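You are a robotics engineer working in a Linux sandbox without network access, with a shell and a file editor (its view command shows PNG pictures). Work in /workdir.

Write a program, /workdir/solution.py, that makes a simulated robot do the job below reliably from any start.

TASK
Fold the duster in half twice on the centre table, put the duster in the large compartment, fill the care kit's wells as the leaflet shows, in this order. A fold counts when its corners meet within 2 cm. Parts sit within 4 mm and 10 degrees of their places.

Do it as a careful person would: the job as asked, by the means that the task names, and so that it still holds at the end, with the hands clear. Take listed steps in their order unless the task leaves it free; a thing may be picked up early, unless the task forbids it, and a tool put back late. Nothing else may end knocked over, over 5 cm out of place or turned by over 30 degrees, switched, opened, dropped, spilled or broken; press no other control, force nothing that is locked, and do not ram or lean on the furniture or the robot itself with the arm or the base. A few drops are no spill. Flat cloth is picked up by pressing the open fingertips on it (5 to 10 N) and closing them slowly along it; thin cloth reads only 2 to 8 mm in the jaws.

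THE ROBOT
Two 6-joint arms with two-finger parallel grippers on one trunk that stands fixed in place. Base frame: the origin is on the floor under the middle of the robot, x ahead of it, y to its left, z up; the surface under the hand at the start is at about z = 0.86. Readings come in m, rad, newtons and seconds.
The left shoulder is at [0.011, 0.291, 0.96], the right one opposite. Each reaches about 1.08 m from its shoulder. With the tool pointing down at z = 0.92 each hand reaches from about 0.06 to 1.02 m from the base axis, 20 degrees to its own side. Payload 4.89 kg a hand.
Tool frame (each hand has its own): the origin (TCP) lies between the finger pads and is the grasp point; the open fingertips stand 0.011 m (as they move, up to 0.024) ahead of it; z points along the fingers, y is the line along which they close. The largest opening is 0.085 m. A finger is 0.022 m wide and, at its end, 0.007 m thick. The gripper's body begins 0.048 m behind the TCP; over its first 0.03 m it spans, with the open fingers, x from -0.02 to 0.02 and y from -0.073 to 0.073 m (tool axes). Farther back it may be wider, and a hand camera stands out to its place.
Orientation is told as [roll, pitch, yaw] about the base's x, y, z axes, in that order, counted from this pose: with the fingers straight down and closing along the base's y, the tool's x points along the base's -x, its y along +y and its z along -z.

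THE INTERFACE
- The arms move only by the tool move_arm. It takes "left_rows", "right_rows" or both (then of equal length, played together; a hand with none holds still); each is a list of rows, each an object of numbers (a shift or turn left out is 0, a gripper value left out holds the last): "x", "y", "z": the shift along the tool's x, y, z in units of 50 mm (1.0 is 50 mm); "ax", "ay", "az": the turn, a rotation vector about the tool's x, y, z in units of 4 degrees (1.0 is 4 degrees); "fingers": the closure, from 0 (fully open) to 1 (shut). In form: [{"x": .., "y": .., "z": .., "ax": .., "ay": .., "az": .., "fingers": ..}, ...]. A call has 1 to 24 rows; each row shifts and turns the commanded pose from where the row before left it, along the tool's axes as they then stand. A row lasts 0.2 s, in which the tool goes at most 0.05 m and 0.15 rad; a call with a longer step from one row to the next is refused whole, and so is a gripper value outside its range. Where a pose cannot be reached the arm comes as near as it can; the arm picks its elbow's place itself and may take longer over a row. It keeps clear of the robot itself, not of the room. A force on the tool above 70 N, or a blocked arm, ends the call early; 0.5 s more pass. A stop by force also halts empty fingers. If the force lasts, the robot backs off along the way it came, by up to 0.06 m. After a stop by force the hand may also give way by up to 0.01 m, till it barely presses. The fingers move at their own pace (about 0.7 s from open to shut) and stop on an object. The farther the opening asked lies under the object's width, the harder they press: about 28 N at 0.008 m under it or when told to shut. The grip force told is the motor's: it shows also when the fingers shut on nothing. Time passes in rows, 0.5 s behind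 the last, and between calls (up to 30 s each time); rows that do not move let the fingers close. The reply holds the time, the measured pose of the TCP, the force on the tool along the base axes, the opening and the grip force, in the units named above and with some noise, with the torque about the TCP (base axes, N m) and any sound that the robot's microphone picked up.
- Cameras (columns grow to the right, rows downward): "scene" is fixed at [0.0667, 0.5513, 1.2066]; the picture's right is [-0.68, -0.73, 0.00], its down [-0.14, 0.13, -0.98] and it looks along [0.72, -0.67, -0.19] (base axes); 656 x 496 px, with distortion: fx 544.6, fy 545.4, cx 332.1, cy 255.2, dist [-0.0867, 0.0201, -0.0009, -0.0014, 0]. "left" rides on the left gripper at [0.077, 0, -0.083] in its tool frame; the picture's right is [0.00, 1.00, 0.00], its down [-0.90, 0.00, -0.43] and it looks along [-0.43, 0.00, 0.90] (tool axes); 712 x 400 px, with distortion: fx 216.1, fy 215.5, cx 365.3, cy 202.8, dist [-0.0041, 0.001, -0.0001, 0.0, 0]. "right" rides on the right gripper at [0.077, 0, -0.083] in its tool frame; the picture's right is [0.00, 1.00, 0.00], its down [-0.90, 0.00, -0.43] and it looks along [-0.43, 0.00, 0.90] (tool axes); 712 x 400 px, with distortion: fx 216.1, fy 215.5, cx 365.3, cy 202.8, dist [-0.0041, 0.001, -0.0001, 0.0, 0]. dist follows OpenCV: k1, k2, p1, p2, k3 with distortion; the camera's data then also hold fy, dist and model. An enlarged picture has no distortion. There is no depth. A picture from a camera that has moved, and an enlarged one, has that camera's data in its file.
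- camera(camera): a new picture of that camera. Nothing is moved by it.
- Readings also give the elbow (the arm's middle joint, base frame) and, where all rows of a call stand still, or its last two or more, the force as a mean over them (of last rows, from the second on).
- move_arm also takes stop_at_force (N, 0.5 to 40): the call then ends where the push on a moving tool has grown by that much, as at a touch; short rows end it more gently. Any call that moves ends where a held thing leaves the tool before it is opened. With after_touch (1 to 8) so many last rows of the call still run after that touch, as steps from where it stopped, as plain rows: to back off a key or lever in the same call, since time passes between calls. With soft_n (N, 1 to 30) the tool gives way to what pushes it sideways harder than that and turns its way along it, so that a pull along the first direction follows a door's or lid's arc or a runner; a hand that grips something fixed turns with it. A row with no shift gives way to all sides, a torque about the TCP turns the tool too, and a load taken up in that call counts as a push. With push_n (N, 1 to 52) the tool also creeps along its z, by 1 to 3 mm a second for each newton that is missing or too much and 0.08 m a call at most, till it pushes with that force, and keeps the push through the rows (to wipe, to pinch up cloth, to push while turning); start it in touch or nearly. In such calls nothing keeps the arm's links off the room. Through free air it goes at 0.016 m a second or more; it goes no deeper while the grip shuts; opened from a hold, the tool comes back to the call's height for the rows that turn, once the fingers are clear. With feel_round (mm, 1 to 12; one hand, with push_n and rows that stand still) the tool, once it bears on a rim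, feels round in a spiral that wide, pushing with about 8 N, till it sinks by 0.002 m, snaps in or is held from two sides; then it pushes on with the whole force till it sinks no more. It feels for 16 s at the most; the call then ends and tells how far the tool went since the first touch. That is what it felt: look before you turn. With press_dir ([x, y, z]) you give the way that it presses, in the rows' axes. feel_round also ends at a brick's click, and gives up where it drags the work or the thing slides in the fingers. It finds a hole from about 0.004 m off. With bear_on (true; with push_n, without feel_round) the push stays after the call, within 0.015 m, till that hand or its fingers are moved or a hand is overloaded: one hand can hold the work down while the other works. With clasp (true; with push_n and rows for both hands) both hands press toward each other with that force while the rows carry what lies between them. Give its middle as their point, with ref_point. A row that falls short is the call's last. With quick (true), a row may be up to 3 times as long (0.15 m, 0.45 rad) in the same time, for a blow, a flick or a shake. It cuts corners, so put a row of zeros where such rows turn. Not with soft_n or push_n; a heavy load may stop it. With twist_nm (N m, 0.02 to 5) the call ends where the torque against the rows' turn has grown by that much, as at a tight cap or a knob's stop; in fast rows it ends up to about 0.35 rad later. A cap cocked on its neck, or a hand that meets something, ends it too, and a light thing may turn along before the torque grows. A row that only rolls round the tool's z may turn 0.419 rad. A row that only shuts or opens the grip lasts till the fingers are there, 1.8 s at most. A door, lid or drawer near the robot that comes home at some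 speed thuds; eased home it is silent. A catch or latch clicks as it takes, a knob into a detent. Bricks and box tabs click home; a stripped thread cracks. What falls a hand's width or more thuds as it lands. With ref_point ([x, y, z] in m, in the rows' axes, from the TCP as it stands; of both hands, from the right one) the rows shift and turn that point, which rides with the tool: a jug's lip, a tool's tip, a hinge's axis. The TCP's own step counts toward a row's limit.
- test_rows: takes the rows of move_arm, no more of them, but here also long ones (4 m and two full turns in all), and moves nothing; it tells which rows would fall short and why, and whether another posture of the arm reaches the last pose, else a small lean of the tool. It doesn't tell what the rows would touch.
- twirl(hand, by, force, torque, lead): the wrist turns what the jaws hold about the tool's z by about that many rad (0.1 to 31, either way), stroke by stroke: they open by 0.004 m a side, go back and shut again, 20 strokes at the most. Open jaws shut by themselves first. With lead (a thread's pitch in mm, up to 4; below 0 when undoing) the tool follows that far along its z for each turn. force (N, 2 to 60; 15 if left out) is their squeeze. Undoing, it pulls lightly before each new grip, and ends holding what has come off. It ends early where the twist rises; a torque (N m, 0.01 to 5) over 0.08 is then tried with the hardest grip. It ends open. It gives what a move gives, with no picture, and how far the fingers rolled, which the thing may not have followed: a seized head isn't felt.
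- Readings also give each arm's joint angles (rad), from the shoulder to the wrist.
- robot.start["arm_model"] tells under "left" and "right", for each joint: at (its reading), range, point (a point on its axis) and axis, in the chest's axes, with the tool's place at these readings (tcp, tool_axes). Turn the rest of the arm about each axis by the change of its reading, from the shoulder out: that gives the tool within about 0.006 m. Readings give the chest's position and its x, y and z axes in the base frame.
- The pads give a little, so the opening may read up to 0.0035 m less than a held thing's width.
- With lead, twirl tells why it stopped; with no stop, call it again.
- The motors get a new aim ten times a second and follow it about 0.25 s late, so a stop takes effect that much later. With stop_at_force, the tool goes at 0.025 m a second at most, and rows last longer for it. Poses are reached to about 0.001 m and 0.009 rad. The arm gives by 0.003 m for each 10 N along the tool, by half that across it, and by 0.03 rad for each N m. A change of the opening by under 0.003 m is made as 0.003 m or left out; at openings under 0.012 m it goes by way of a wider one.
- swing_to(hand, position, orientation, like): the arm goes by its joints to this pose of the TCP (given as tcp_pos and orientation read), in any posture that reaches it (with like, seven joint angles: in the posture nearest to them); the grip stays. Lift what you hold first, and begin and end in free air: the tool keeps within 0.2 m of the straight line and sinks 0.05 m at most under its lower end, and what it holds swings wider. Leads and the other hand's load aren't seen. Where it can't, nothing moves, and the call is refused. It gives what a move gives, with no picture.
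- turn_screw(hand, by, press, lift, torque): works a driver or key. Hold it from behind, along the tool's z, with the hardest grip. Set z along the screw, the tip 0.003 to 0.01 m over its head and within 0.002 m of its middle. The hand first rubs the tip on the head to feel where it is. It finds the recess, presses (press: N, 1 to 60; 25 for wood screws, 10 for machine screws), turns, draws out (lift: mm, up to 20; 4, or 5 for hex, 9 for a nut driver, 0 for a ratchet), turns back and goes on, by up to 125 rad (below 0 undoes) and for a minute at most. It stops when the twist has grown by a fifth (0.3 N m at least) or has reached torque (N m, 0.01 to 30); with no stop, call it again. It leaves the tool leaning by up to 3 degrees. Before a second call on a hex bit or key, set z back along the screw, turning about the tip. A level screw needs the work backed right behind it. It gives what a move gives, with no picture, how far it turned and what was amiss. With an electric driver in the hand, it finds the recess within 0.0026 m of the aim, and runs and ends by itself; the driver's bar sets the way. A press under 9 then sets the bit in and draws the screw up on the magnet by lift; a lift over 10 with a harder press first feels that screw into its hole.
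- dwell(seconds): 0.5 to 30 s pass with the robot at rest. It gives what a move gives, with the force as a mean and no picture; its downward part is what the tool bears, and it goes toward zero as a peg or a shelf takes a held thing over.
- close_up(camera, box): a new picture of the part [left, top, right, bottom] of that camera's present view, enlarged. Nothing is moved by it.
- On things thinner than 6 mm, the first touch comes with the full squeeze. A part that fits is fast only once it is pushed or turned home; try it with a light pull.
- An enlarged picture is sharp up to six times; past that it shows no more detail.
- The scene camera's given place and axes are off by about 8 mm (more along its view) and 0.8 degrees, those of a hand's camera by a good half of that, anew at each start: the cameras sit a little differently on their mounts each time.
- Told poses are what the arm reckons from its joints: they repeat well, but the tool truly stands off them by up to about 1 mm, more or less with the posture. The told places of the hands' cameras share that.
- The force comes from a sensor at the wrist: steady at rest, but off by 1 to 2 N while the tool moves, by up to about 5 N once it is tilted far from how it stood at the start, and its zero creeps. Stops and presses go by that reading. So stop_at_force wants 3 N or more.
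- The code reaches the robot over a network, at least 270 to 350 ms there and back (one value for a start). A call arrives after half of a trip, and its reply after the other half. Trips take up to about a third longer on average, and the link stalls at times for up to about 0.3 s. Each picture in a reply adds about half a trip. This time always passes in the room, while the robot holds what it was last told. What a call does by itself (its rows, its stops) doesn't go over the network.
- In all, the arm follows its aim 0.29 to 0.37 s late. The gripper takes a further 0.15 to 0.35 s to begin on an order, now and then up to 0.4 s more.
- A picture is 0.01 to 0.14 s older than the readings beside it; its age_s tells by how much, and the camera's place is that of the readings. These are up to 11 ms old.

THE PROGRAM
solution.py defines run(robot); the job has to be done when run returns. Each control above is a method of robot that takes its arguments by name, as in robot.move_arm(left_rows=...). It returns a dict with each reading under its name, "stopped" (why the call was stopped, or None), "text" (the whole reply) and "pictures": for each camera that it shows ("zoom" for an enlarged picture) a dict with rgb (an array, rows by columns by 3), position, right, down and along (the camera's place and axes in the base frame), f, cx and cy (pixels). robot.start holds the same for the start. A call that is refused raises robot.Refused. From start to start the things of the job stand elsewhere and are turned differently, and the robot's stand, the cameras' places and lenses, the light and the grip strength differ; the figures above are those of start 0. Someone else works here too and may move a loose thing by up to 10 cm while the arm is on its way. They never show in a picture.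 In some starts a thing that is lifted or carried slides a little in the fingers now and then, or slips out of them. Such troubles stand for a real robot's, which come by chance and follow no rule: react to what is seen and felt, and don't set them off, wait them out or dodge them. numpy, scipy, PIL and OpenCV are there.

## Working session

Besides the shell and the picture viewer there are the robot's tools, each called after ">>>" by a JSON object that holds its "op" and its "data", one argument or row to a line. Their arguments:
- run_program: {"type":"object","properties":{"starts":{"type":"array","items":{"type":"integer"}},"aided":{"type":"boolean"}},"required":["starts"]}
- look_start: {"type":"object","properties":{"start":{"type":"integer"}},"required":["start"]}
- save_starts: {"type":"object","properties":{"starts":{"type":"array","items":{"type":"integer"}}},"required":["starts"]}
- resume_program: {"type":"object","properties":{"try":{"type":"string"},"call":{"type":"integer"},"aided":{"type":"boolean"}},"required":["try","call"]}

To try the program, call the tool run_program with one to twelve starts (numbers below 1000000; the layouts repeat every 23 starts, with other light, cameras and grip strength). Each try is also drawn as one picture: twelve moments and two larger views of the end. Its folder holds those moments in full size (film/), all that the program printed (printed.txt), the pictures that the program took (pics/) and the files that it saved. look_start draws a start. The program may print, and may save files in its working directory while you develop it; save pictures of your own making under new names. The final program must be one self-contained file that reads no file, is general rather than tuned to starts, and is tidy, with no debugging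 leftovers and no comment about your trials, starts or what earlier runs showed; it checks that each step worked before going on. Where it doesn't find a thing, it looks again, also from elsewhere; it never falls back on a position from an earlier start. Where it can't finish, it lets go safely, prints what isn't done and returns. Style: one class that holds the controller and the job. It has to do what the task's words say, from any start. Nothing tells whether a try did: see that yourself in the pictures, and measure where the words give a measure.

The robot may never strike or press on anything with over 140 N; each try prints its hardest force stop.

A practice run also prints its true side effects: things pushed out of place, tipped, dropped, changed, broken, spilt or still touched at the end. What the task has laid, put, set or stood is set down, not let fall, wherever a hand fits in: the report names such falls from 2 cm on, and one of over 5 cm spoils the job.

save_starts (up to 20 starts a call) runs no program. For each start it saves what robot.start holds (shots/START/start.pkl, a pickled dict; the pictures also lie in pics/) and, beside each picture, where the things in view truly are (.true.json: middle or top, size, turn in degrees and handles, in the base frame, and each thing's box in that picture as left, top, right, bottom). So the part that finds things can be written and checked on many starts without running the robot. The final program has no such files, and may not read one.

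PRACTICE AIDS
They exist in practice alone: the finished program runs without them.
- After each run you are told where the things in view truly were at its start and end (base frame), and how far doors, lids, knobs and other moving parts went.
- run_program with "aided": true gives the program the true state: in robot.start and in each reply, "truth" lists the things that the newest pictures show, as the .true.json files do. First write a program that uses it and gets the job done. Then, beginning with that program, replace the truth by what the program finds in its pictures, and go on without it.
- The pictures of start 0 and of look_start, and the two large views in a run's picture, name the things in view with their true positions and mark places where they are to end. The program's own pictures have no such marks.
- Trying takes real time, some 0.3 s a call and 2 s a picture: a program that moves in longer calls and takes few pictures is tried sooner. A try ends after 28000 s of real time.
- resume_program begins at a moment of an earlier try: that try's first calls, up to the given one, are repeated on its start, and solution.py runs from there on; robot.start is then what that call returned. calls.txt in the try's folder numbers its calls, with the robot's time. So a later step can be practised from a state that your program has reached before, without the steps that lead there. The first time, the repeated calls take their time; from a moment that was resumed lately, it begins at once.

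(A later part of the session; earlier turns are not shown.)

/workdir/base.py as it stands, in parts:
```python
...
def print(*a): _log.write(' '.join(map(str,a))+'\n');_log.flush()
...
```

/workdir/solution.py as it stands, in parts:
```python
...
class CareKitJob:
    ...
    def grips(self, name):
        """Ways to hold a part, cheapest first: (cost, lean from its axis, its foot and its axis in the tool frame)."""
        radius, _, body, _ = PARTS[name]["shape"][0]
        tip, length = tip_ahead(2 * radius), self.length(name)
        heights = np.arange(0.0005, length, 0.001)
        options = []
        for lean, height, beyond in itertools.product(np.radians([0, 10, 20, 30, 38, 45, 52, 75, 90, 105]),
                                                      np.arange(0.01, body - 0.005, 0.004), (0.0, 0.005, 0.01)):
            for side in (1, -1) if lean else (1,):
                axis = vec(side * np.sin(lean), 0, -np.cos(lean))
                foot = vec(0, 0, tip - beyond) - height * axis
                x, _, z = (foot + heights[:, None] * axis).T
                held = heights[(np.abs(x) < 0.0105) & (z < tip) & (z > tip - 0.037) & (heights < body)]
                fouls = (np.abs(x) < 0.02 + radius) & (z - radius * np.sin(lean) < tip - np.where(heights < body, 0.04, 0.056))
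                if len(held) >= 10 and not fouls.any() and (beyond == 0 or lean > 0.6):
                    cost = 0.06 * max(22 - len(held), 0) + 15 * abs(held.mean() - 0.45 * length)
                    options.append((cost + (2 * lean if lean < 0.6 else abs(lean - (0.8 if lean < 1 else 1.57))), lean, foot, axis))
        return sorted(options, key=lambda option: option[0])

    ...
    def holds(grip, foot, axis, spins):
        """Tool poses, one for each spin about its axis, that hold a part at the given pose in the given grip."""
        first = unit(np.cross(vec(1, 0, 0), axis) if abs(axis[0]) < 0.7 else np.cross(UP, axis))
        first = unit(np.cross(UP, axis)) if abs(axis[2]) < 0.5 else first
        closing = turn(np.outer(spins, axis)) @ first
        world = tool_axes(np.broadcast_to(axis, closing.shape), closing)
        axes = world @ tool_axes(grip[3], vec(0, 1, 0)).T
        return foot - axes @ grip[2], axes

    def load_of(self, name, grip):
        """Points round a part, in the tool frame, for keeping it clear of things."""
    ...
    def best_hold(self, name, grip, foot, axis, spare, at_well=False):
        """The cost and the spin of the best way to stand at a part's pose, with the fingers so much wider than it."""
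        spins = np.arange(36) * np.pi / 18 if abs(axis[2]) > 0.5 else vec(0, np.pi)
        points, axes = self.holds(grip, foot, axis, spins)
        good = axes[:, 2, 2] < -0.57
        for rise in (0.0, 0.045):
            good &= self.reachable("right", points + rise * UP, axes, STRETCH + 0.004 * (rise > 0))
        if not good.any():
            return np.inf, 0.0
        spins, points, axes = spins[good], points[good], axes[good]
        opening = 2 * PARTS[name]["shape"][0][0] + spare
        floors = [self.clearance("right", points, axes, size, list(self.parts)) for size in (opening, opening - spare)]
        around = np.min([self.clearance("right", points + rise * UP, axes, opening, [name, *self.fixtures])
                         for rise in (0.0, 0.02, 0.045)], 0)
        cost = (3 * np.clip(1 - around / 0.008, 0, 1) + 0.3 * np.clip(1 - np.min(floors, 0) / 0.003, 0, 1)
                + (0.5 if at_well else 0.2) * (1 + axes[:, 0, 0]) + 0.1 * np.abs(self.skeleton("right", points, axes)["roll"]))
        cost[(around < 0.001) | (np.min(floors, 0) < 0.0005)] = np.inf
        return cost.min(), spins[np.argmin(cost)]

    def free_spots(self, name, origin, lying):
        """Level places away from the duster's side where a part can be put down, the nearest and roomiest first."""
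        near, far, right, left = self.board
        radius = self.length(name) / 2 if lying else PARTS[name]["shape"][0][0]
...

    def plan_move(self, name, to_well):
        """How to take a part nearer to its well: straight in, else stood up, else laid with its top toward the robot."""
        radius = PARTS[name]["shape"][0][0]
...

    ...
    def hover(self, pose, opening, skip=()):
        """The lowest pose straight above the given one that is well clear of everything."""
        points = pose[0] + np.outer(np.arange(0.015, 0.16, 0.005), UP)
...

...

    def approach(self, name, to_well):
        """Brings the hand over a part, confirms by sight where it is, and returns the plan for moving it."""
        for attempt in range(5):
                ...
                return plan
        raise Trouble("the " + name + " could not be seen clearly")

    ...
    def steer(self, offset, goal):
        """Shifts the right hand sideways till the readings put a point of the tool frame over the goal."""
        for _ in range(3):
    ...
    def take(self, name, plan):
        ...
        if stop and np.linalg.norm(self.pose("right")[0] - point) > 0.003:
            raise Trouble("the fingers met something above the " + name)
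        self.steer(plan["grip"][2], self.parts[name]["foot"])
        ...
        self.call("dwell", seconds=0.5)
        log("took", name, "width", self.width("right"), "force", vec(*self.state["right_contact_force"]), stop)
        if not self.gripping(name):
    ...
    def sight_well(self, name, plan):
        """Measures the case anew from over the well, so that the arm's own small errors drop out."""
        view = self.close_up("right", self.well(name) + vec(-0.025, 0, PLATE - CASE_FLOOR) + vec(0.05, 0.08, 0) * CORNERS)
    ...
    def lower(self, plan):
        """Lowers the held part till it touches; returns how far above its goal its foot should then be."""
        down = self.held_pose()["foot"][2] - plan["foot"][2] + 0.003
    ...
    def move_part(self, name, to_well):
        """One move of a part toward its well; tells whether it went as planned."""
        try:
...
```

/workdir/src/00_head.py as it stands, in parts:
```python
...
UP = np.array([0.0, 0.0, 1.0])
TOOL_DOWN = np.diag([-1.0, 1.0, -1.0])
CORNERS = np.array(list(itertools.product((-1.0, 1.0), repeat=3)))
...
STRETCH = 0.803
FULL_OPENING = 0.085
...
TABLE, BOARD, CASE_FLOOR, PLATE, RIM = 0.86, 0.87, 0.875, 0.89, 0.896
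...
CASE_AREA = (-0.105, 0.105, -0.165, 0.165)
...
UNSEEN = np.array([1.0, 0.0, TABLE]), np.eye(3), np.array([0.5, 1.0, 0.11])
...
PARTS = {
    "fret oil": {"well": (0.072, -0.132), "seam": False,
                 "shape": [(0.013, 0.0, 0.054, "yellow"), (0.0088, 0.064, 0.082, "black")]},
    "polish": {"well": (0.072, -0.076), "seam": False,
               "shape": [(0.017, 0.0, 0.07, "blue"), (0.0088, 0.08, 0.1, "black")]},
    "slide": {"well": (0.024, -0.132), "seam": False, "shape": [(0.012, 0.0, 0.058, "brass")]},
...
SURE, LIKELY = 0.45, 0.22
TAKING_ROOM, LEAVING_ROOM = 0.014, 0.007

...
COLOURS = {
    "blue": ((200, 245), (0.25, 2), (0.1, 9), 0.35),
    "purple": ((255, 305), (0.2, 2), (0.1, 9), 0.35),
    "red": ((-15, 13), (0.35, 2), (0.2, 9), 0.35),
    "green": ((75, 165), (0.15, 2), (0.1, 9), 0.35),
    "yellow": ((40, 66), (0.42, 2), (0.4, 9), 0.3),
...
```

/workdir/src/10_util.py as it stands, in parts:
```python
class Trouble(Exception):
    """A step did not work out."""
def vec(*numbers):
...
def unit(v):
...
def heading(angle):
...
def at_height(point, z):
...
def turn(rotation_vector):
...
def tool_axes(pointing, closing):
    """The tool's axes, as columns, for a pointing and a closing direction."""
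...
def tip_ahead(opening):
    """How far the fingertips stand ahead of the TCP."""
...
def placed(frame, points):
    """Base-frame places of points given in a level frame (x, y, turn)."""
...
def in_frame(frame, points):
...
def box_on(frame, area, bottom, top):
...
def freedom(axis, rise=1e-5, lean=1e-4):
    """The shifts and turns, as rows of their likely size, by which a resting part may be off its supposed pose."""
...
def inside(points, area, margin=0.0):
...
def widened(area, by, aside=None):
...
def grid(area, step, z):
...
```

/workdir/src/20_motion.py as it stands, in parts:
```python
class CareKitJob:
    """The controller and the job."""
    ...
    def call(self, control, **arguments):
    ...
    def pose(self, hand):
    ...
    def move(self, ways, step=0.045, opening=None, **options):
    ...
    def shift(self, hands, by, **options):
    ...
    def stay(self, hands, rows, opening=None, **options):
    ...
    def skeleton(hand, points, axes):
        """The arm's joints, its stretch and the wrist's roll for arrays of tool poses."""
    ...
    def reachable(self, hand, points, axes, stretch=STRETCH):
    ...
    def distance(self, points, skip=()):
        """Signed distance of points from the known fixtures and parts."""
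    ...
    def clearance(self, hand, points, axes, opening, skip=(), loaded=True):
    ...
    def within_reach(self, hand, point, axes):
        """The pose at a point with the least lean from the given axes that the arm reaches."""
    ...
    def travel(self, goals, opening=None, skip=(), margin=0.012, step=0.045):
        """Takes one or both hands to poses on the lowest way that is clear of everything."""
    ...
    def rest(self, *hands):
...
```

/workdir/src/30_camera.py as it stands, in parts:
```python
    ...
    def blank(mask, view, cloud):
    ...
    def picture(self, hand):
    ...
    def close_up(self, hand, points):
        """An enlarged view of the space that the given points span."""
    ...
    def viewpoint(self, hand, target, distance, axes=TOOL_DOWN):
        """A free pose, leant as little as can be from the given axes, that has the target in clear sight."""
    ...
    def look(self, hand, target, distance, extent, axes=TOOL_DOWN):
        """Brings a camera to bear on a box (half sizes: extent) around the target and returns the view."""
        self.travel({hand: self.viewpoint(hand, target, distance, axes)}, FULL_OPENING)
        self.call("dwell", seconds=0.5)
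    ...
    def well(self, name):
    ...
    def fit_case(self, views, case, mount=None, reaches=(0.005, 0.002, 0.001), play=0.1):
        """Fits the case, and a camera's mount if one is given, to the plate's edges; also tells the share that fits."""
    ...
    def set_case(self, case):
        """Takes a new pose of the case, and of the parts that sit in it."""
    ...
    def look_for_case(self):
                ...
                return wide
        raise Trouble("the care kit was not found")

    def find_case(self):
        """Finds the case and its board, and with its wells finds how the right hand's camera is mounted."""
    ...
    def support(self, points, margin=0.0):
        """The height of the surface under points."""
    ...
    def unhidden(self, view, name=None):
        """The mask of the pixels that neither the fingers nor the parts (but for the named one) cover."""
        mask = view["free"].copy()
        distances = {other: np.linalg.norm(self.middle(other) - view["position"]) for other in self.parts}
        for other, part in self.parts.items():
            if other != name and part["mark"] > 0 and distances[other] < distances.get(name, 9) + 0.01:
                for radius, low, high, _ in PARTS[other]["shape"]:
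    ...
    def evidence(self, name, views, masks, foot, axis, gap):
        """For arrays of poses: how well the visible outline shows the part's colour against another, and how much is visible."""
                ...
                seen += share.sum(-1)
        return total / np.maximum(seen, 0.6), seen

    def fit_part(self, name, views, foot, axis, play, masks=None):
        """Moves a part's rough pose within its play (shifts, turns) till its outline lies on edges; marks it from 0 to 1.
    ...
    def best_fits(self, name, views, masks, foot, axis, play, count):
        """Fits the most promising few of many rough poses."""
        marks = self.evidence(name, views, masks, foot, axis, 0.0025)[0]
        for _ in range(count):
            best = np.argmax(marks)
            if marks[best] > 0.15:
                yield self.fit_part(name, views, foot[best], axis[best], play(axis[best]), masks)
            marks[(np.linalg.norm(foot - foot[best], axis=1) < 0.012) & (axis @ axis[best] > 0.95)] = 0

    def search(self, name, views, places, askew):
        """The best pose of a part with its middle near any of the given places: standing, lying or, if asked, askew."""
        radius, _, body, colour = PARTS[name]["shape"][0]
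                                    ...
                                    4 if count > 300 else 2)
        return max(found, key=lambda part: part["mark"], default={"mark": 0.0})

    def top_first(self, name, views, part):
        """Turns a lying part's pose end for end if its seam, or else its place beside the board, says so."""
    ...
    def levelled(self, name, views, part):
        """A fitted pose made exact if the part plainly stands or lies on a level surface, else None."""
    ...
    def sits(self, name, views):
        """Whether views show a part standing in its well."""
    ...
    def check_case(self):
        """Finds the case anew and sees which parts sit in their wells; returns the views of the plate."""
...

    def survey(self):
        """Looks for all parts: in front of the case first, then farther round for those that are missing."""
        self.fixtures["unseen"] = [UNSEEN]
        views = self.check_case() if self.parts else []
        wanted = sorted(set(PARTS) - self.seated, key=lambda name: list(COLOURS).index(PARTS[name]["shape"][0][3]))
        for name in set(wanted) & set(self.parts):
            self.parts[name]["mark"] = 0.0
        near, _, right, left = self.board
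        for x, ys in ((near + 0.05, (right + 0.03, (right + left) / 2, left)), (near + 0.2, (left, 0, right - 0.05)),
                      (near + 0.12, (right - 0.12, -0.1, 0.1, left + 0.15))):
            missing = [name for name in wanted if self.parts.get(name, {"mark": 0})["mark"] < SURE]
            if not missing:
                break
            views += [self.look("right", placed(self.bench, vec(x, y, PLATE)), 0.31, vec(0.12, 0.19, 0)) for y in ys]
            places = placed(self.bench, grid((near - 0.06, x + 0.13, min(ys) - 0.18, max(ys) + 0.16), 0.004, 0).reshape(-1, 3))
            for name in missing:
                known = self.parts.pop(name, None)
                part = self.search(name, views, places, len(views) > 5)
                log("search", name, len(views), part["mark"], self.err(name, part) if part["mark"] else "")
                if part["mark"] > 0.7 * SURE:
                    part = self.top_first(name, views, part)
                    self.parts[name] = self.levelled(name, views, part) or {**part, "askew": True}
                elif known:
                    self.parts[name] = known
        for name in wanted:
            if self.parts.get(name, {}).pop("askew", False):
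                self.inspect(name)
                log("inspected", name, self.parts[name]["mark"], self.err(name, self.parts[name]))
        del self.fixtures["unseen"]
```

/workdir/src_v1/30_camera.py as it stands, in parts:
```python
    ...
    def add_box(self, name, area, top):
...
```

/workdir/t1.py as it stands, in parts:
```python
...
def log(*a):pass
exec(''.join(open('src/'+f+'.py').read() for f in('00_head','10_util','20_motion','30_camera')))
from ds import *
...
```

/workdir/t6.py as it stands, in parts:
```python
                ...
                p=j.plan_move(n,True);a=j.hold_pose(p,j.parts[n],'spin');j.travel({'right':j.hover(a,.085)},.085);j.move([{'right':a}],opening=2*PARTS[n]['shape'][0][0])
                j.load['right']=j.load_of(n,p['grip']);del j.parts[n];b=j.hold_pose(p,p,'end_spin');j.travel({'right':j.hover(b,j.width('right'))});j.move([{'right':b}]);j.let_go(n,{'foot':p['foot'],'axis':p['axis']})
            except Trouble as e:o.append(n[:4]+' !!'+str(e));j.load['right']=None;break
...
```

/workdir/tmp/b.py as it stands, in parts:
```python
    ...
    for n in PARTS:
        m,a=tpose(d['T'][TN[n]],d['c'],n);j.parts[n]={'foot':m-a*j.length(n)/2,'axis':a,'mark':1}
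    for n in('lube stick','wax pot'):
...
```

View /workdir/v/a.png

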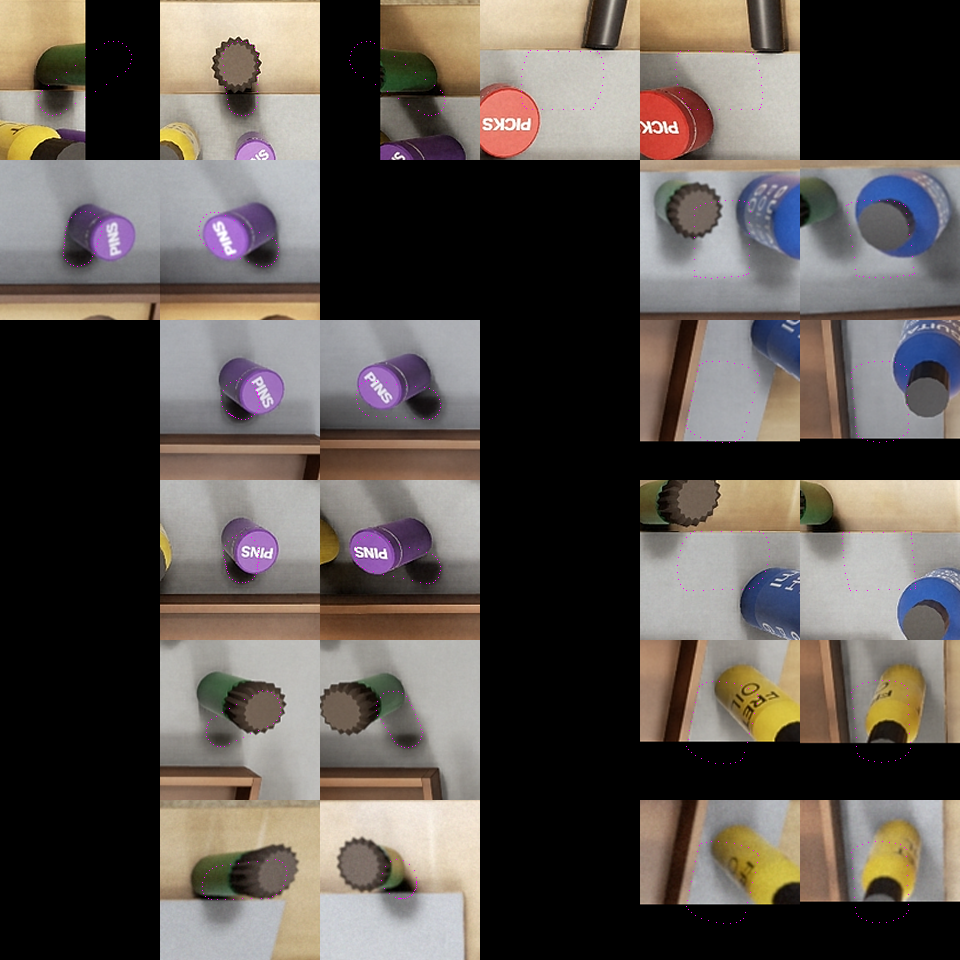

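```bash
cd /workdir; cat > ed.py <<'E'
def sub(f,a,b,n=1):
    f='/workdir/src/'+f+'.py';s=open(f).read();assert a in s,(f,a[:70]);open(f,'w').write(s.replace(a,b,n))
def method(f,name,new):
    """replace a whole method"""
    import re
    f='/workdir/src/'+f+'.py';s=open(f).read();m=re.search(r'(    @staticmethod\n)?    def '+name+r'\(.*?(?=\n    (def |@static|# ----)|\Z)',s,re.S);assert m,name
    open(f,'w').write(s[:m.start()]+new.strip('\n')+'\n'+s[m.end():] if new.strip() else s[:m.start()]+s[m.end()+1:])
E
python3 - <<'E'
from ed import *
C='30_camera'
sub(C,'return total / np.maximum(seen, 0.6), seen','return total / np.maximum(seen, min(0.3 + 0.3 * len(views), 1.2)), seen')
sub(C,'''        marks = self.evidence(name, views, masks, foot, axis, 0.0025)[0]
''','''        marks = self.evidence(name, views, masks, foot, axis, 0.0025)[0]
        radius, _, body, _ = PARTS[name]["shape"][0]
        others = [other for other, part in self.parts.items() if other == name or part["mark"] == 0]
        for height in (0.3 * body, 0.7 * body):
            marks[self.distance(foot + height * axis, [*others, *self.fixtures]) < radius - 0.004] = 0
''')
sub(C,'''"""The best pose of a part with its middle near any of the given places: standing, lying or, if asked, askew."""''',
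 '''"""The best pose of a part near any of the given places (standing, lying or, if asked, askew) and its close rivals."""''')
sub(C,'''        return max(found, key=lambda part: part["mark"], default={"mark": 0.0})
''','''        rivals = []
        for part in sorted(found, key=lambda part: -part["mark"]):
            apart = all(np.linalg.norm(part["foot"] - other["foot"] + half * (part["axis"] - other["axis"])) > 0.02 for other in rivals)
            if apart and part["mark"] > max([0.7 * SURE] + [other["mark"] - 0.15 for other in rivals]):
                rivals.append(part)
        return rivals[:3]
''')
method(C,'inspect','''
    def inspect(self, name, guess):
        """Measures a part's doubtful pose from close by and from three sides."""
        half = self.length(name) / 2
        middle = guess["foot"] + half * guess["axis"]
        views = [self.look("right", middle, 0.23, half + 0.025, turn(lean) @ turn(yaw * UP) @ TOOL_DOWN)
                 for yaw, lean in ((1.2, vec(0.3, 0, 0)), (0, vec(0, -0.3, 0)), (-1.2, vec(-0.3, 0, 0)))]
        places = at_height(middle, 0) + grid(widened((0, 0, 0, 0), 0.025), 0.002, 0).reshape(-1, 3)
        fits = [self.fit_part(name, views, guess["foot"], guess["axis"], freedom(guess["axis"], 0.02, 0.3)),
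                *self.search(name, views, places, True)]
        part = self.top_first(name, views, max(fits, key=lambda part: part["mark"]))
        log("inspected", name, guess["mark"], part["mark"], self.err(name, part))
        return self.levelled(name, views, part) or part
''')
method(C,'survey','''
    def survey(self):
        """Looks for all parts: in front of the case first, then farther round for those that are missing."""
        self.fixtures["unseen"] = [UNSEEN]
        views, doubts = self.check_case() if self.parts else [], {}
        wanted = sorted(set(PARTS) - self.seated, key=lambda name: list(COLOURS).index(PARTS[name]["shape"][0][3]))
        for name in set(wanted) & set(self.parts):
            self.parts[name]["mark"] = 0.0
        near, _, right, left = self.board
        for x, ys in ((near + 0.05, (right + 0.03, (right + left) / 2, left)), (near + 0.2, (left, 0, right - 0.05)),
                      (near + 0.12, (right - 0.12, -0.1, 0.1, left + 0.15))):
            if not wanted:
                break
            views += [self.look("right", placed(self.bench, vec(x, y, PLATE)), 0.31, vec(0.12, 0.19, 0)) for y in ys]
            places = placed(self.bench, grid((near - 0.06, x + 0.13, min(ys) - 0.18, max(ys) + 0.16), 0.004, 0).reshape(-1, 3))
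            for name in list(wanted):
                rivals = self.search(name, views, places, len(views) > 5)
                log("search", name, len(views), vec(0, *[r["mark"] for r in rivals]), self.err(name, rivals[0]) if rivals else "")
                if rivals:
                    level = self.levelled(name, views, self.top_first(name, views, rivals[0]))
                    self.parts[name] = level or rivals[0]
                    doubts[name] = [] if level and len(rivals) == 1 else rivals
                    if rivals[0]["mark"] > (SURE if name not in FAINT else 0.6):
                        wanted.remove(name)
        for name, rivals in doubts.items():
            if rivals:
                self.parts[name] = max((self.inspect(name, rival) for rival in rivals), key=lambda part: part["mark"])
        del self.fixtures["unseen"]
''')
sub(C,'(SURE if name not in FAINT else 0.6)','(SURE if PARTS[name]["shape"][0][3] not in ("black", "white") else 0.55)')
E
cat > src/40_parts.py <<'E'
    # ---- handling the parts ----

    def grips(self, name):
        """Ways to hold a part, cheapest first: (cost, lean from its axis, its foot and its axis in the tool frame)."""
        radius, _, body, _ = PARTS[name]["shape"][0]
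        tip, length = tip_ahead(2 * radius), self.length(name)
        heights = np.arange(0.0005, length, 0.001)
        options = []
        for lean, height, beyond in itertools.product(np.radians([0, 10, 20, 30, 38, 45, 52, 64, 75, 90, 105]),
                                                      np.arange(0.01, body - 0.005, 0.004), (0.0, 0.005, 0.01)):
            for side in (1, -1) if lean else (1,):
                axis = vec(side * np.sin(lean), 0, -np.cos(lean))
                foot = vec(0, 0, tip - beyond) - height * axis
                x, _, z = (foot + heights[:, None] * axis).T
                held = heights[(np.abs(x) < 0.0105) & (z < tip) & (z > tip - 0.037) & (heights < body)]
                fouls = (np.abs(x) < 0.02 + radius) & (z - radius * np.sin(lean) < tip - np.where(heights < body, 0.04, 0.056))
                if len(held) >= 10 and not fouls.any() and (beyond == 0 or lean > 0.6):
                    cost = 0.06 * max(22 - len(held), 0) + 15 * abs(held.mean() - 0.45 * length)
                    options.append((cost + (2 * lean if lean < 0.6 else abs(lean - (0.8 if lean < 1 else 1.57))), lean, foot, axis))
        return sorted(options, key=lambda option: option[0])

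    @staticmethod
    def holds(grip, foot, axis, spins):
        """Tool poses, one for each spin about its axis, that hold a part at the given pose in the given grip."""
        first = unit(np.cross(UP if abs(axis[2]) < 0.95 else vec(1, 0, 0), axis))
        closing = turn(np.outer(spins, axis)) @ first
        world = tool_axes(np.broadcast_to(axis, closing.shape), closing)
        axes = world @ tool_axes(grip[3], vec(0, 1, 0)).T
        return foot - axes @ grip[2], axes

    def take_as_held(self, name, part):
        """Notes how a part at a pose lies in the right hand, and points round it, and under it, to keep clear of things."""
        point, axes = self.pose("right")
        foot, axis = (part["foot"] - point) @ axes * vec(1, 0, 1), unit(part["axis"] @ axes * vec(1, 0, 1))
        self.grip = 0.0, np.arccos(-axis[2]), foot, axis
        ring = turn(np.outer(np.arange(8) * np.pi / 4, axis)) @ vec(0, 1, 0)
        points = np.vstack([foot + height * axis + radius * ring for radius, low, high, _ in PARTS[name]["shape"]
                            for height in np.linspace(low, high, 3)])
        points = np.vstack([points, points[:8] - SAG * UP @ axes])
        self.load["right"] = np.column_stack([points, np.zeros(len(points))])

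    def held_pose(self):
        point, axes = self.pose("right")
        return {"foot": point + axes @ self.grip[2], "axis": axes @ self.grip[3], "mark": 1.0}

    def best_hold(self, name, grip, foot, axis, spare, at_well=False):
        """The cost and the spin of the best way to stand at a part's pose, with the fingers so much wider than it."""
        spins = np.arange(36) * np.pi / 18 if abs(axis[2]) > 0.2 else vec(0, np.pi)
        points, axes = self.holds(grip, foot, axis, spins)
        good = axes[:, 2, 2] < -0.57
        for rise in (0.0, 0.045):
            good &= self.reachable("right", points + rise * UP, axes, STRETCH + 0.004 * (rise > 0))
        if not good.any():
            return np.inf, 0.0
        spins, points, axes = spins[good], points[good], axes[good]
        opening = 2 * PARTS[name]["shape"][0][0] + spare
        floor = np.min([self.clearance("right", points, axes, size, list(self.parts), False) for size in (opening, opening - spare)], 0)
        around = np.min([self.clearance("right", points + rise * UP, axes, opening, [name, *self.fixtures], False)
                         for rise in (0.0, 0.02, 0.045)], 0)
        cost = (3 * np.clip(1 - around / 0.008, 0, 1) + 0.3 * np.clip(1 - floor / 0.003, 0, 1) + 2 * np.abs(axes[:, 2, 1])
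                + (0.5 if at_well else 0.2) * (1 + axes[:, 0, 0]) + 0.1 * np.abs(self.skeleton("right", points, axes)["roll"]))
        cost[(around < 0.001) | (floor < 0.0005)] = np.inf
        return cost.min(), spins[np.argmin(cost)]

    def free_spots(self, name, origin, lying):
        """Level places away from the duster's side where a part can be put down, the nearest and roomiest first."""
        near, far, right, left = self.board
        radius = self.length(name) / 2 if lying else PARTS[name]["shape"][0][0]
        local = grid((near + 0.012, far - 0.1, right - 0.14, left - 0.12), 0.012, 0).reshape(-1, 3)
        level = ~inside(local, self.board, radius + 0.02) | inside(local, self.board, -radius - 0.008) & (not lying)
        spots = placed(self.bench, local[level & (local[:, 0] > near + radius)])
        spots = spots[~inside(in_frame(self.case, spots), CASE_AREA, radius + 0.012)]
        spots[:, 2] = self.support(spots)
        room = np.minimum(self.distance(spots + 0.015 * UP, [name, *self.fixtures]) - radius, 0.05)
        cost = np.linalg.norm(spots - origin, axis=1) - 12 * room
        chosen = []
        for index in np.argsort(cost):
            if room[index] > 0.02 and all(np.linalg.norm(spots[index] - other) > 0.05 for other in chosen):
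                chosen.append(spots[index])
        return chosen[:5]

    def plan_move(self, name, to_well):
        """How to take a part nearer to its well: straight in, else stood up, else laid with its top toward the robot."""
        radius = PARTS[name]["shape"][0][0]
        part = self.held_pose() if self.grip else self.parts[name]
        toward = -heading(self.bench[2])
        beds = [spot + radius * UP - toward * self.length(name) / 2 for spot in self.free_spots(name, part["foot"], True)]
        for at_well, least, most, feet, axis in ((True, 0.0, 0.6, [self.well(name)] if to_well else [], UP),
                                                 (False, 0.0, 1.0, self.free_spots(name, part["foot"], False), UP),
                                                 (False, 0.6, 2.5, beds, toward)):
            best = {"cost": np.inf}
            for grip in [self.grip] if self.grip else self.grips(name):
                if feet and grip[0] < best["cost"] and least <= grip[1] < most:
                    taking, spin = (0.0, 0.0) if self.grip else self.best_hold(name, grip, part["foot"], part["axis"], TAKING_ROOM)
                    for rank, foot in enumerate(feet if grip[0] + taking < best["cost"] else ()):
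                        putting, end_spin = self.best_hold(name, grip, foot, axis, LEAVING_ROOM, at_well)
                        cost = grip[0] + taking + putting + 0.2 * rank
                        if cost < best["cost"]:
                            best = {"cost": cost, "grip": grip, "spin": spin, "at_well": at_well,
                                    "foot": foot, "axis": axis, "end_spin": end_spin}
            if best["cost"] < np.inf:
                return best
        raise Trouble("no way to move the " + name)

    def hold_pose(self, grip, part, spin):
        points, axes = self.holds(grip, part["foot"], part["axis"], [spin])
        return points[0], axes[0]

    def hover(self, pose, opening):
        """The lowest pose straight above the given one that is well clear of everything."""
        points = pose[0] + np.outer(np.arange(0.015, 0.16, 0.005), UP)
        axes = np.broadcast_to(pose[1], (len(points), 3, 3))
        free = self.clearance("right", points, axes, opening) > 0.013
        if self.load["right"] is None:
            free &= self.clearance("right", points, axes, 0.01) > 0.013
        return self.within_reach("right", points[min(len(free) - np.argmin(free[::-1]), len(free) - 1) if not free.all() else 0], pose[1])

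    def seen_again(self, name, view):
        """A resting part's pose fitted anew in one view."""
        return self.fit_part(name, [view], self.parts[name]["foot"], self.parts[name]["axis"], freedom(self.parts[name]["axis"]))

    def all_in_place(self, view, target):
        """Whether the loose parts round the target are still where they were last seen, as far as a view shows."""
        for name, known in self.parts.items():
            if name not in self.seated | {target} and known["mark"] > 0 and np.linalg.norm(self.middle(name) - self.middle(target)) < 0.16:
                part = self.seen_again(name, view)
                if part["visible"] > 0.7 and part["mark"] < 0.8 * LIKELY:
                    log("moved?", name, part["mark"], part["visible"], self.err(name, known))
                    return False
        return True

    def approach(self, name, to_well):
        """Brings the hand over a part, confirms by sight where it is, and returns the plan for moving it."""
        doubted = None
        for _ in range(4):
            if self.parts.get(name, {"mark": 0})["mark"] == 0:
                self.survey()
                if name in self.seated:
                    return None
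                if self.parts.get(name, {"mark": 0})["mark"] == 0:
                    raise Trouble("the " + name + " was not found")
            plan, before = self.plan_move(name, to_well), self.parts[name]
            self.travel({"right": self.hover(self.hold_pose(plan["grip"], before, plan["spin"]), FULL_OPENING)}, FULL_OPENING)
            undisturbed = doubted is not None or self.all_in_place(self.picture("right"), name)
            part = self.seen_again(name, self.close_up("right", self.middle(name) + (self.length(name) / 2 + 0.015) * CORNERS))
            moved = np.linalg.norm(part["foot"] - before["foot"])
            log("approach", name, plan["at_well"], plan["cost"], "lean", plan["grip"][1], undisturbed, part["mark"], moved, self.err(name, part))
            if undisturbed and part["mark"] > (LIKELY if moved < 0.004 else SURE):
                self.parts[name] = part
                if moved < 0.004:
                    return plan
            elif doubted is not None and np.linalg.norm(doubted - before["foot"]) < 0.005:
                return plan
            else:
                doubted, before["mark"] = before["foot"], 0.0
        raise Trouble("the " + name + " could not be seen clearly")

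    def gripping(self, name):
        return abs(self.width("right") - 2 * PARTS[name]["shape"][0][0] + 0.001) < 0.0045

    def steer(self, offset, goal):
        """Shifts the right hand sideways till the readings put a point of the tool frame over the goal."""
        for _ in range(3):
            point, axes = self.pose("right")
            miss = at_height(goal - point - axes @ offset, 0)
            if np.linalg.norm(miss) < 0.0003:
                break
            self.shift(["right"], miss)

    def take(self, name, plan):
        point, axes = self.hold_pose(plan["grip"], self.parts[name], plan["spin"])
        width = 2 * PARTS[name]["shape"][0][0]
        self.move([{"right": (self.hover((point, axes), width + TAKING_ROOM)[0], axes)}], opening=width + TAKING_ROOM)
        stop = self.move([{"right": (point, axes)}], 0.006, stop_at_force=6)
        if stop and np.linalg.norm(self.pose("right")[0] - point) > 0.004:
            raise Trouble("the fingers met something above the " + name)
        self.steer(plan["grip"][2], self.parts[name]["foot"])
        self.stay(["right"], 3, np.linspace(width + 0.006, width - 0.01, 3))
        self.call("dwell", seconds=0.5)
        if not self.gripping(name):
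            raise Trouble("the " + name + " is not in the fingers: %.4f" % self.width("right"))
        self.take_as_held(name, self.parts.pop(name))

    def kept_its_place(self, name, view):
        """Whether the held part still lies in the fingers as it did; if it has slid, notes how it lies now."""
        (point, axes), held = self.pose("right"), self.held_pose()
        masks = [view["free"]]
        play = axes.T * vec(0.004, 0.0003, 0.01)[:, None], np.array([0.2 * axes[:, 1], 0.003 * np.cross(held["axis"], axes[:, 1])])
        same = self.fit_part(name, [view], held["foot"], held["axis"], [0.1 * rows for rows in play], masks)
        pads = point + axes @ vec(0, 0, 0.008)
        steps = np.array(list(itertools.product(np.arange(-0.006, 0.0061, 0.003), np.arange(-0.004, 0.04, 0.002), np.arange(-0.6, 0.61, 0.06))))
        turns = turn(steps[:, 2:] * axes[:, 1])
        foot = pads + turns @ (held["foot"] - pads) + steps[:, :1] * axes[:, 0] + steps[:, 1:2] * axes[:, 2]
        best = max(self.best_fits(name, [view], masks, foot, turns @ held["axis"], lambda _: play, 3), key=lambda part: part["mark"], default=same)
        slid = np.linalg.norm(best["foot"] - held["foot"]) > 0.003 or best["axis"] @ held["axis"] < np.cos(0.07)
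        log("held", name, same["mark"], best["mark"], slid, "same", self.err(name, held), "best", self.err(name, best))
        if slid and best["mark"] > max(LIKELY, same["mark"] + 0.12):
            self.take_as_held(name, best)
            return False
        return True

    def sight_well(self, name, view):
        """Measures the case anew from over the well, so that the arm's own small errors drop out."""
        self.parts[name] = self.held_pose()
        case, fit = self.fit_case([view], self.case, reaches=(0.004, 0.002, 0.001), play=0.004)
        del self.parts[name]
        log("sight", name, fit, (placed(case, vec(*PARTS[name]["well"], 0)) - self.well(name))[:2] * 1000)
        if fit > 0.45:
            self.set_case(case)
        else:
            self.fixtures["unseen"] = [UNSEEN]
            self.check_case()
            del self.fixtures["unseen"]
        return fit > 0.45

    def lower(self, goal):
        """Lowers the held part till it touches; returns how far above its goal its foot should then be."""
        down = self.held_pose()["foot"][2] - goal[2] + 0.003
        self.shift(["right"], -down * UP, step=0.004, stop_at_force=4)
        log("lower", (self.held_pose()["foot"] - goal) * 1000, vec(*self.state["right_contact_force"]))
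        return self.held_pose()["foot"][2] - goal[2]

    def set_down(self, name, plan):
        """Brings the held part down on its goal, feeling for the well if it meets the rim; tells whether it is there."""
        goal = plan["foot"]
        point, axes = self.hold_pose(self.grip, plan, plan["end_spin"])
        self.move([{"right": (at_height(point, self.aim["right"][0][2]), axes)}])
        over = goal[2] + (0.023 if plan["at_well"] else 0.012)
        if self.shift(["right"], min(over - self.held_pose()["foot"][2], 0) * UP, step=0.005, stop_at_force=4):
            return False
        self.steer(self.grip[2], goal)
        short = self.lower(goal)
        if plan["at_well"] and 0.008 < short < PLATE - CASE_FLOOR + 0.004:
            self.stay(["right"], 3, push_n=5, feel_round=4, press_dir=(-UP @ self.aim["right"][1]).tolist())
            log("feel", (self.held_pose()["foot"] - goal) * 1000)
            if self.held_pose()["foot"][2] < PLATE - 0.003:
                short = self.lower(goal)
        return short < 0.008

    def put(self, name, plan, to_well):
        """Carries the held part to its goal, watching how it lies in the fingers; returns the plan that was carried out."""
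        for attempt in range(6):
            self.travel({"right": self.hover(self.hold_pose(self.grip, plan, plan["end_spin"]), self.width("right"))}, step=0.03)
            if not self.gripping(name):
                break
            view = self.close_up("right", np.vstack([self.held_pose()["foot"] + 0.03 * CORNERS, self.aim["right"][0],
                                                     plan["foot"] + vec(0.05, 0.06, 0) * CORNERS]))
            if self.kept_its_place(name, view) and (not plan["at_well"] or self.sight_well(name, view)):
                plan["foot"] = self.well(name) if plan["at_well"] else plan["foot"]
                if self.set_down(name, plan) and self.gripping(name):
                    self.let_go(name, {"foot": plan["foot"], "axis": plan["axis"], "mark": 1.0})
                    return plan
                self.shift(["right"], 0.02 * UP, step=0.01)
            plan = self.plan_move(name, to_well and attempt < 3)
        raise Trouble("the " + name + " could not be put down")

    def let_go(self, name, part):
        opening = 2 * PARTS[name]["shape"][0][0] + LEAVING_ROOM
        self.stay(["right"], 4, np.minimum(opening, np.linspace(opening - 0.006, opening + 0.003, 4)))
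        self.grip = self.load["right"] = None
        self.parts[name] = part
        point, axes = self.aim["right"]
        self.move([{"right": (point + 0.015 * UP, axes)}, {"right": self.hover((point, axes), FULL_OPENING)}], 0.012)

    def check_seat(self, name):
        """Looks whether the part just let go stands in its well."""
        self.stay(["right"], 3, FULL_OPENING)
        view = self.close_up("right", self.middle(name) + vec(0.06, 0.08, 0.04) * CORNERS)
        self.seated.add(name)
        case, fit = self.fit_case([view], self.case, reaches=(0.004, 0.002, 0.001), play=0.004)
        self.set_case(case if fit > 0.45 else self.case)
        if not self.sits(name, [view]):
            self.survey()

    def recover(self, name):
        """After a trouble: puts down what is still held, draws the hand back and looks at everything anew."""
        self.fixtures.pop("unseen", None)
        if self.grip and self.gripping(name):
            self.shift(["right"], (TABLE - 0.02 - self.held_pose()["foot"][2]) * UP, step=0.005, stop_at_force=4)
        self.grip = self.load["right"] = None
        self.stay(["right"], 3, min(max(self.width("right"), 2 * PARTS[name]["shape"][0][0] + LEAVING_ROOM), FULL_OPENING))
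        point, axes = self.aim["right"]
        self.move([{"right": self.within_reach("right", at_height(point, max(point[2], 1.02)), axes)}], 0.02)
        self.survey()

    def move_part(self, name, to_well):
        """One move of a part toward its well; tells whether it went as planned."""
        try:
            plan = self.approach(name, to_well)
            if plan:
                self.take(name, plan)
                if self.put(name, plan, to_well)["at_well"]:
                    self.check_seat(name)
            return True
        except Trouble as trouble:
            log("TROUBLE", trouble)
            self.recover(name)
            return False

    def fill_wells(self):
        """Seats the parts in the leaflet's order, and goes over them again as long as a last look finds one amiss."""
        patience = dict.fromkeys(PARTS, 10)
        for _ in range(3):
            for name in PARTS:
                while name not in self.seated and patience[name] > 0:
                    patience[name] -= 1 if self.move_part(name, True) else 3
            self.survey()
            if all(name in self.seated or patience[name] <= 0 for name in PARTS):
                break
E
python3 - <<'E'
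from ed import *
sub('00_head','TAKING_ROOM, LEAVING_ROOM = 0.014, 0.007','TAKING_ROOM, LEAVING_ROOM, SAG = 0.014, 0.007, 0.01')
E
cat > src/dbg.py <<'E'

import pickle, time, sys
_log = open('log.txt', 'w');_job=[];_dump=open('views.pkl','wb');LIMIT=[900]
def log(*a):
    _log.write('%4.0f '%(_job[0].state['time_s'] if _job else 0)+' '.join(str(np.round(x, 3 if np.abs(x).max()<1.5 else 1).tolist()) if isinstance(x, (np.ndarray, np.floating, float)) else str(x).replace('\n',' ')[:150] for x in a) + '\n'); _log.flush()
def thing(s, name):
    for t in s.state.get('truth', []):
        if t['name'] == name: s.__dict__.setdefault('_seen', {})[name] = t
    return s.__dict__.get('_seen', {}).get(name)
TN=dict(zip(PARTS,['fret oil bottle','polish bottle','guitar slide','dusting brush','lube stick','bridge pin tube','wax pot','pick tin']))
def _err(s,name,part):
    t=[t for t in s.state.get('truth', []) if t['name']==TN[name]]
    if not t:return 'err ?'
    return 'err %s tilt %s/%.0f'%(np.round((part['foot']+part['axis']*s.length(name)/2-t[0]['centre'])*1000,1).tolist(),t[0]['tilt'],np.degrees(np.arccos(np.clip(part['axis'][2],-1,1))))
CareKitJob.err=_err
_init=CareKitJob.__init__
def _i(s,r):_init(s,r);_job.append(s)
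CareKitJob.__init__=_i
_call=CareKitJob.call
def _c(s,control,**k):
    if s.state['time_s']-s.robot.start['time_s']>LIMIT[0]:raise RuntimeError('time limit')
    return _call(s,control,**k)
CareKitJob.call=_c
_view=CareKitJob.view_of;_n=[0]
def _v(s,hand,picture):
    v=_view(s,hand,picture);f=sys._getframe(2);by=[]
    while f and len(by)<3:by.append(f.f_code.co_name);f=f.f_back
    d={k:v[k] for k in('hand','told','focal','centre','dist','tool','opening')};d['png']=cv2.imencode('.png',np.ascontiguousarray(v['rgb']),[cv2.IMWRITE_PNG_COMPRESSION,1])[1]
    pickle.dump(dict(view=d,by=by,t=s.state['time_s'],truth=s.state.get('truth'),job={k:x for k,x in s.__dict__.items() if k not in('robot','state','_seen')},state={k:x for k,x in s.state.items() if k not in('pictures','truth','text')}),_dump);_dump.flush()
    return v
CareKitJob.view_of=_v

def guarded(f):
    def run(robot):
        import traceback
        try:f(robot)
        except Exception:_log.write(traceback.format_exc()[-700:]);_log.flush()
    return run
E
cat > e8.py <<'E'
@guarded
def run(robot):
    s=CareKitJob(robot);t0=time.time()
    s.rest('left');s.find_case();log('case',s.case,np.array(s.board),s.mount['right'],s.white['right'])
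    s.survey()
    s.fill_wells();s.rest('right');log('done',len(s.seated),time.time()-t0)
E
./mk.sh src/00_head.py src/10_util.py src/20_motion.py src/30_camera.py src/40_parts.py src/dbg.py e8.py; python3 -m pyflakes solution.py 2>/dev/null | head; cat t7.py; cat t6.py | head -30
```

```text
# run the parts flow on the stand-in with vision stubbed: catches coding errors
from t6 import *
import solution
j=world(int(sys.argv[1]));true=dict(j.parts)
fp=j.fit_part
j.fit_part=lambda n,v,m,f,a,firm=False:{**fp(n,v,m,f,a,firm),'foot':f,'axis':a,'mark':.8}
fw=j.fit_wells
j.fit_wells=lambda v,c,**k:(fw(v,c,**k),(c,.9))[1]
j.gripping=lambda n:True
j.fill_wells();print(j.seated);print(open('log.txt').read()[:1500])
# planner test on true layouts with the kinematic stand-in
import sys,time,os
os.chdir('tmp');sys.path.insert(0,'..')
from solution import *
import fake
from tr import truth
def tpose(t,c,n):
    m=vec(*t['centre']);h=CareKitJob.length(n)
    if t['tilt']<5:a=UP
    else:
        a=heading(np.radians(t['yaw']+90))
        rel=m-c;out=vec(0,1,0) if rel[1]>.17 else vec(0,-1,0) if (rel[1]<-.3 and abs(a[1])>.7) else vec(-1,0,0)
        if t['tilt']<60:a=np.cos(np.radians(t['tilt']))*UP+np.sin(np.radians(t['tilt']))*out
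        else:a=a*np.sign(a@out)
    return {'foot':m-a*h/2,'axis':a}
def world(s):
    T=truth(s);c=vec(*T['large compartment']['top']);j=CareKitJob(fake.Fake(s));j.case=vec(c[0],c[1]-.059,0);j.board=(-.182,.114,-.222,.222)
    j.add_box('case',CASE_AREA,RIM);j.add_box('board',j.board,BOARD)
    j.parts={n:tpose(T[TN[n]],c,n) for n in PARTS if TN[n] in T};j.rest('left');return j
if __name__=='__main__':
  for s in (map(int,sys.argv[1:]) if len(sys.argv)>1 else range(23)):
    j=world(s);o=[];t0=time.time()
    for n in PARTS:
        if n not in j.parts:o.append(n[:4]+'?');continue
        for k in range(4):
            try:
                p=j.plan_move(n,True);a=j.hold_pose(p,j.parts[n],'spin');j.travel({'right':j.hover(a,.085)},.085);j.move([{'right':a}],opening=2*PARTS[n]['shape'][0][0])
                j.load['right']=j.load_of(n,p['grip']);del j.parts[n];b=j.hold_pose(p,p,'end_spin');j.travel({'right':j.hover(b,j.width('right'))});j.move([{'right':b}]);j.let_go(n,{'foot':p['foot'],'axis':p['axis']})
            except Trouble as e:o.append(n[:4]+' !!'+str(e));j.load['right']=None;break
            o.append('%s%s%.0f:%.1f'%(n[:3] if k==0 else '>','' if p['at_well'] else '*',np.degrees(p['grip'][1]),p['cost']))
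```

```bash
cd /workdir; python3 - <<'E'
from ed import *
C='30_camera'
sub(C,'self.travel({hand: self.viewpoint(hand, target, distance, axes)}, FULL_OPENING)','self.travel({hand: self.viewpoint(hand, target, distance, axes)}, FULL_OPENING if self.load[hand] is None else None)')
sub(C,'''        mask = view["free"].copy()
        distances''','''        mask = view["free"].copy()
        if self.grip:
            self.blank(mask, view, view["tool"][0] + self.load["right"][:-8, :3] @ view["tool"][1].T)
        distances''')
P='40_parts'
sub(P,'''        self.parts[name] = self.held_pose()
        case, fit = self.fit_case([view], self.case, reaches=(0.004, 0.002, 0.001), play=0.004)
        del self.parts[name]
''','''        case, fit = self.fit_case([view], self.case, reaches=(0.004, 0.002, 0.001), play=0.004)
''')
sub(P,'foot + height * axis + radius * ring for','foot + height * axis + 1.08 * radius * ring for')
s=open('t6.py').read()
s=s.replace("j.case=vec(c[0],c[1]-.059,0);j.board=(-.182,.114,-.222,.222)","j.set_case(vec(c[0],c[1]-.059,0));j.bench=j.case;j.board=(-.182,.114,-.222,.222)").replace("j.add_box('case',CASE_AREA,RIM);j.add_box('board',j.board,BOARD)","j.fixtures['board']=[box_on(j.bench,j.board,TABLE,BOARD)]").replace("'axis':a}","'axis':a,'mark':1}")
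s=s.replace("j.hold_pose(p,j.parts[n],'spin')","j.hold_pose(p['grip'],j.parts[n],p['spin'])").replace("j.load['right']=j.load_of(n,p['grip']);del j.parts[n];b=j.hold_pose(p,p,'end_spin')","j.take_as_held(n,j.parts.pop(n));b=j.hold_pose(j.grip,p,p['end_spin'])").replace("'axis':p['axis']})","'axis':p['axis'],'mark':1})").replace("j.load['right']=None;","j.load['right']=j.grip=None;")
open('t6.py','w').write(s)
E
cat > t7.py <<'E'
from t6 import *
import solution
j=world(int(sys.argv[1]));true=dict(j.parts)
fp=j.fit_part
j.fit_part=lambda n,v,f,a,*k:{**fp(n,v,f,a,*k),'foot':f,'axis':a,'mark':.8}
fw=j.fit_case
j.fit_case=lambda v,c,**k:(fw(v,c,**k),(c,.9))[1]
sp=j.spot_case;j.spot_case=lambda v:(sp(v),(.9,j.case))[1]
j.gripping=lambda n:True
j.fill_wells();print(j.seated);print(open('log.txt').read()[:700])
j.inspect('slide',true['slide']);j.seated=set();j.sits=lambda *a:False;j.survey()
E
./mk.sh src/00_head.py src/10_util.py src/20_motion.py src/30_camera.py src/40_parts.py src/dbg.py e8.py; (python3 t7.py 0 > tmp/o1 2>&1 & python3 t6.py 0 1 7 9 14 16 19 22 > tmp/o2 2>&1; wait); cat tmp/o1 tmp/o2 | cut -c1-220
```

```text
Traceback (most recent call last):
  File "/workdir/t7.py", line 10, in <module>
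    j.fill_wells();print(j.seated);print(open('log.txt').read()[:700])
    ~~~~~~~~~~~~^^
  File "/workdir/tmp/../solution.py", line 1228, in fill_wells
    patience[name] -= 1 if self.move_part(name, True) else 3
                           ~~~~~~~~~~~~~~^^^^^^^^^^^^
  File "/workdir/tmp/../solution.py", line 1211, in move_part
    plan = self.approach(name, to_well)
  File "/workdir/tmp/../solution.py", line 1068, in approach
    undisturbed = doubted is not None or self.all_in_place(self.picture("right"), name)
                                                           ~~~~~~~~~~~~^^^^^^^^^
  File "/workdir/tmp/../solution.py", line 527, in picture
    return self.view_of(hand, self.call("camera", camera=hand)["pictures"][hand])
           ~~~~~~~~~~~~^^^^^^^^^^^^^^^^^^^^^^^^^^^^^^^^^^^^^^^^^^^^^^^^^^^^^^^^^^
  File "/workdir/tmp/../solution.py", line 1260, in _v
    pickle.dump(dict(view=d,by=by,t=s.state['time_s'],truth=s.state.get('truth'),job={k:x for k,x in s.__dict__.items() if k not in('robot','state','_seen')},state={k:x for k,x in s.state.items() if k not in('pictures','
    ~~~~~~~~~~~^^^^^^^^^^^^^^^^^^^^^^^^^^^^^^^^^^^^^^^^^^^^^^^^^^^^^^^^^^^^^^^^^^^^^^^^^^^^^^^^^^^^^^^^^^^^^^^^^^^^^^^^^^^^^^^^^^^^^^^^^^^^^^^^^^^^^^^^^^^^^^^^^^^^^^^^^^^^^^^^^^^^^^^^^^^^^^^^^^^^^^^^^^^^^^^^^^^^^^^^^^^^^
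_pickle.PicklingError: Can't pickle <function <lambda> at 0x7f0b457d1580>: attribute lookup <lambda> on __main__ failed
0 2s fre0:0.2 pol0:0.3 sli*52:0.8 >0:0.2 bru0:0.2 lub*45:0.7 >0:0.2 pin0:0.2 wax0:0.5 pic0:1.1
1 3s fre*90:0.6 >*52:0.6 >10:0.4 pol10:0.7 sli0:0.2 bru0:0.2 lub*45:0.8 >0:0.2 pin0:0.2 wax*45:0.4 >0:0.5 pic0:1.1
7 1s fre10:0.4 pol10:0.6 sli0:0.3 bru0:0.3 lub0:0.2 pin0:0.2 wax*45:0.2 >0:0.5 pic0:1.1
9 2s fre0:0.1 pol*45:0.4 >0:0.3 sli0:0.2 bru0:0.2 lub*45:0.8 >0:0.2 pin0:0.2 wax*45:0.4 >0:0.5 pic0:1.1
14 2s fre*105:0.7 >*45:0.4 >0:0.1 pol0:0.3 sli0:0.2 bru0:0.2 lub0:0.2 pin0:0.2 wax0:0.7 pic*45:0.2 >0:1.1
16 1s fre0:0.2 pol0:0.3 sli0:0.2 bru0:0.2 lub0:0.3 pin0:0.2 wax0:0.5 pic0:1.1
19 1s fre10:0.5 pol10:0.6 sli0:0.2 bru0:0.2 lub0:0.2 pin0:0.2 wax*45:0.4 >0:0.5 pic0:1.1
22 2s fre0:0.1 pol0:0.3 sli0:0.3 bru*52:1.1 >0:0.2 lub*45:0.8 >0:0.2 pin0:0.2 wax0:0.5 pic0:1.1
```

```bash
cd /workdir; sed -i "s/if k not in('robot','state','_seen')}/if k not in('robot','state','_seen') and not callable(x)}/" src/dbg.py; ./mk.sh src/00_head.py src/10_util.py src/20_motion.py src/30_camera.py src/40_parts.py src/dbg.py e8.py; time python3 t7.py 0 2>&1 | cut -c1-200 | tail -14
```

```text
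{'pick tin', 'lube stick', 'brush', 'slide', 'fret oil', 'polish', 'pin tube', 'wax pot'}
   0 approach fret oil True 0.191 lean 0.0 True 0.8 0.0 err [0.0, 0.0, 0.0] tilt 0/0
   0 held fret oil 0.8 0.8 False same err [225.0, -128.0, 45.0] tilt 0/0 best err [225.0, -128.0, 45.0] tilt 0/0
   0 sight fret oil 0.9 [0.0, 0.0]
   0 lower [0.0, 0.0, -3.0] [0.0, 0.0, 0.0]
   0 sits fret oil 1 0.8 0.835 [0.0, 0.0, 0.0] 1.0
   0 approach polish True 0.332 lean 0.0 True 0.8 0.0 err [0.0, 0.0, 0.0] tilt 0/0
   0 held polish 0.8 0.8 False same err [244.0, -263.0, 50.0] tilt 0/0 best err [244.0, -263.0, 50.0] tilt 0/0
   0 sight polish 0.9 [0.0, 0.0]
   0 lower [0.0, -0.0, -3.0] [0.0, 0.0, 0.0]
   0 sits polish 1 0.8 0.839 [0.0, 0.0, 0.0] 1.0
   0 approach slide False 0.817 lean 0.908 True 0.8
real	0m52.840s
user	0m52.094s
sys	0m1.862s
```

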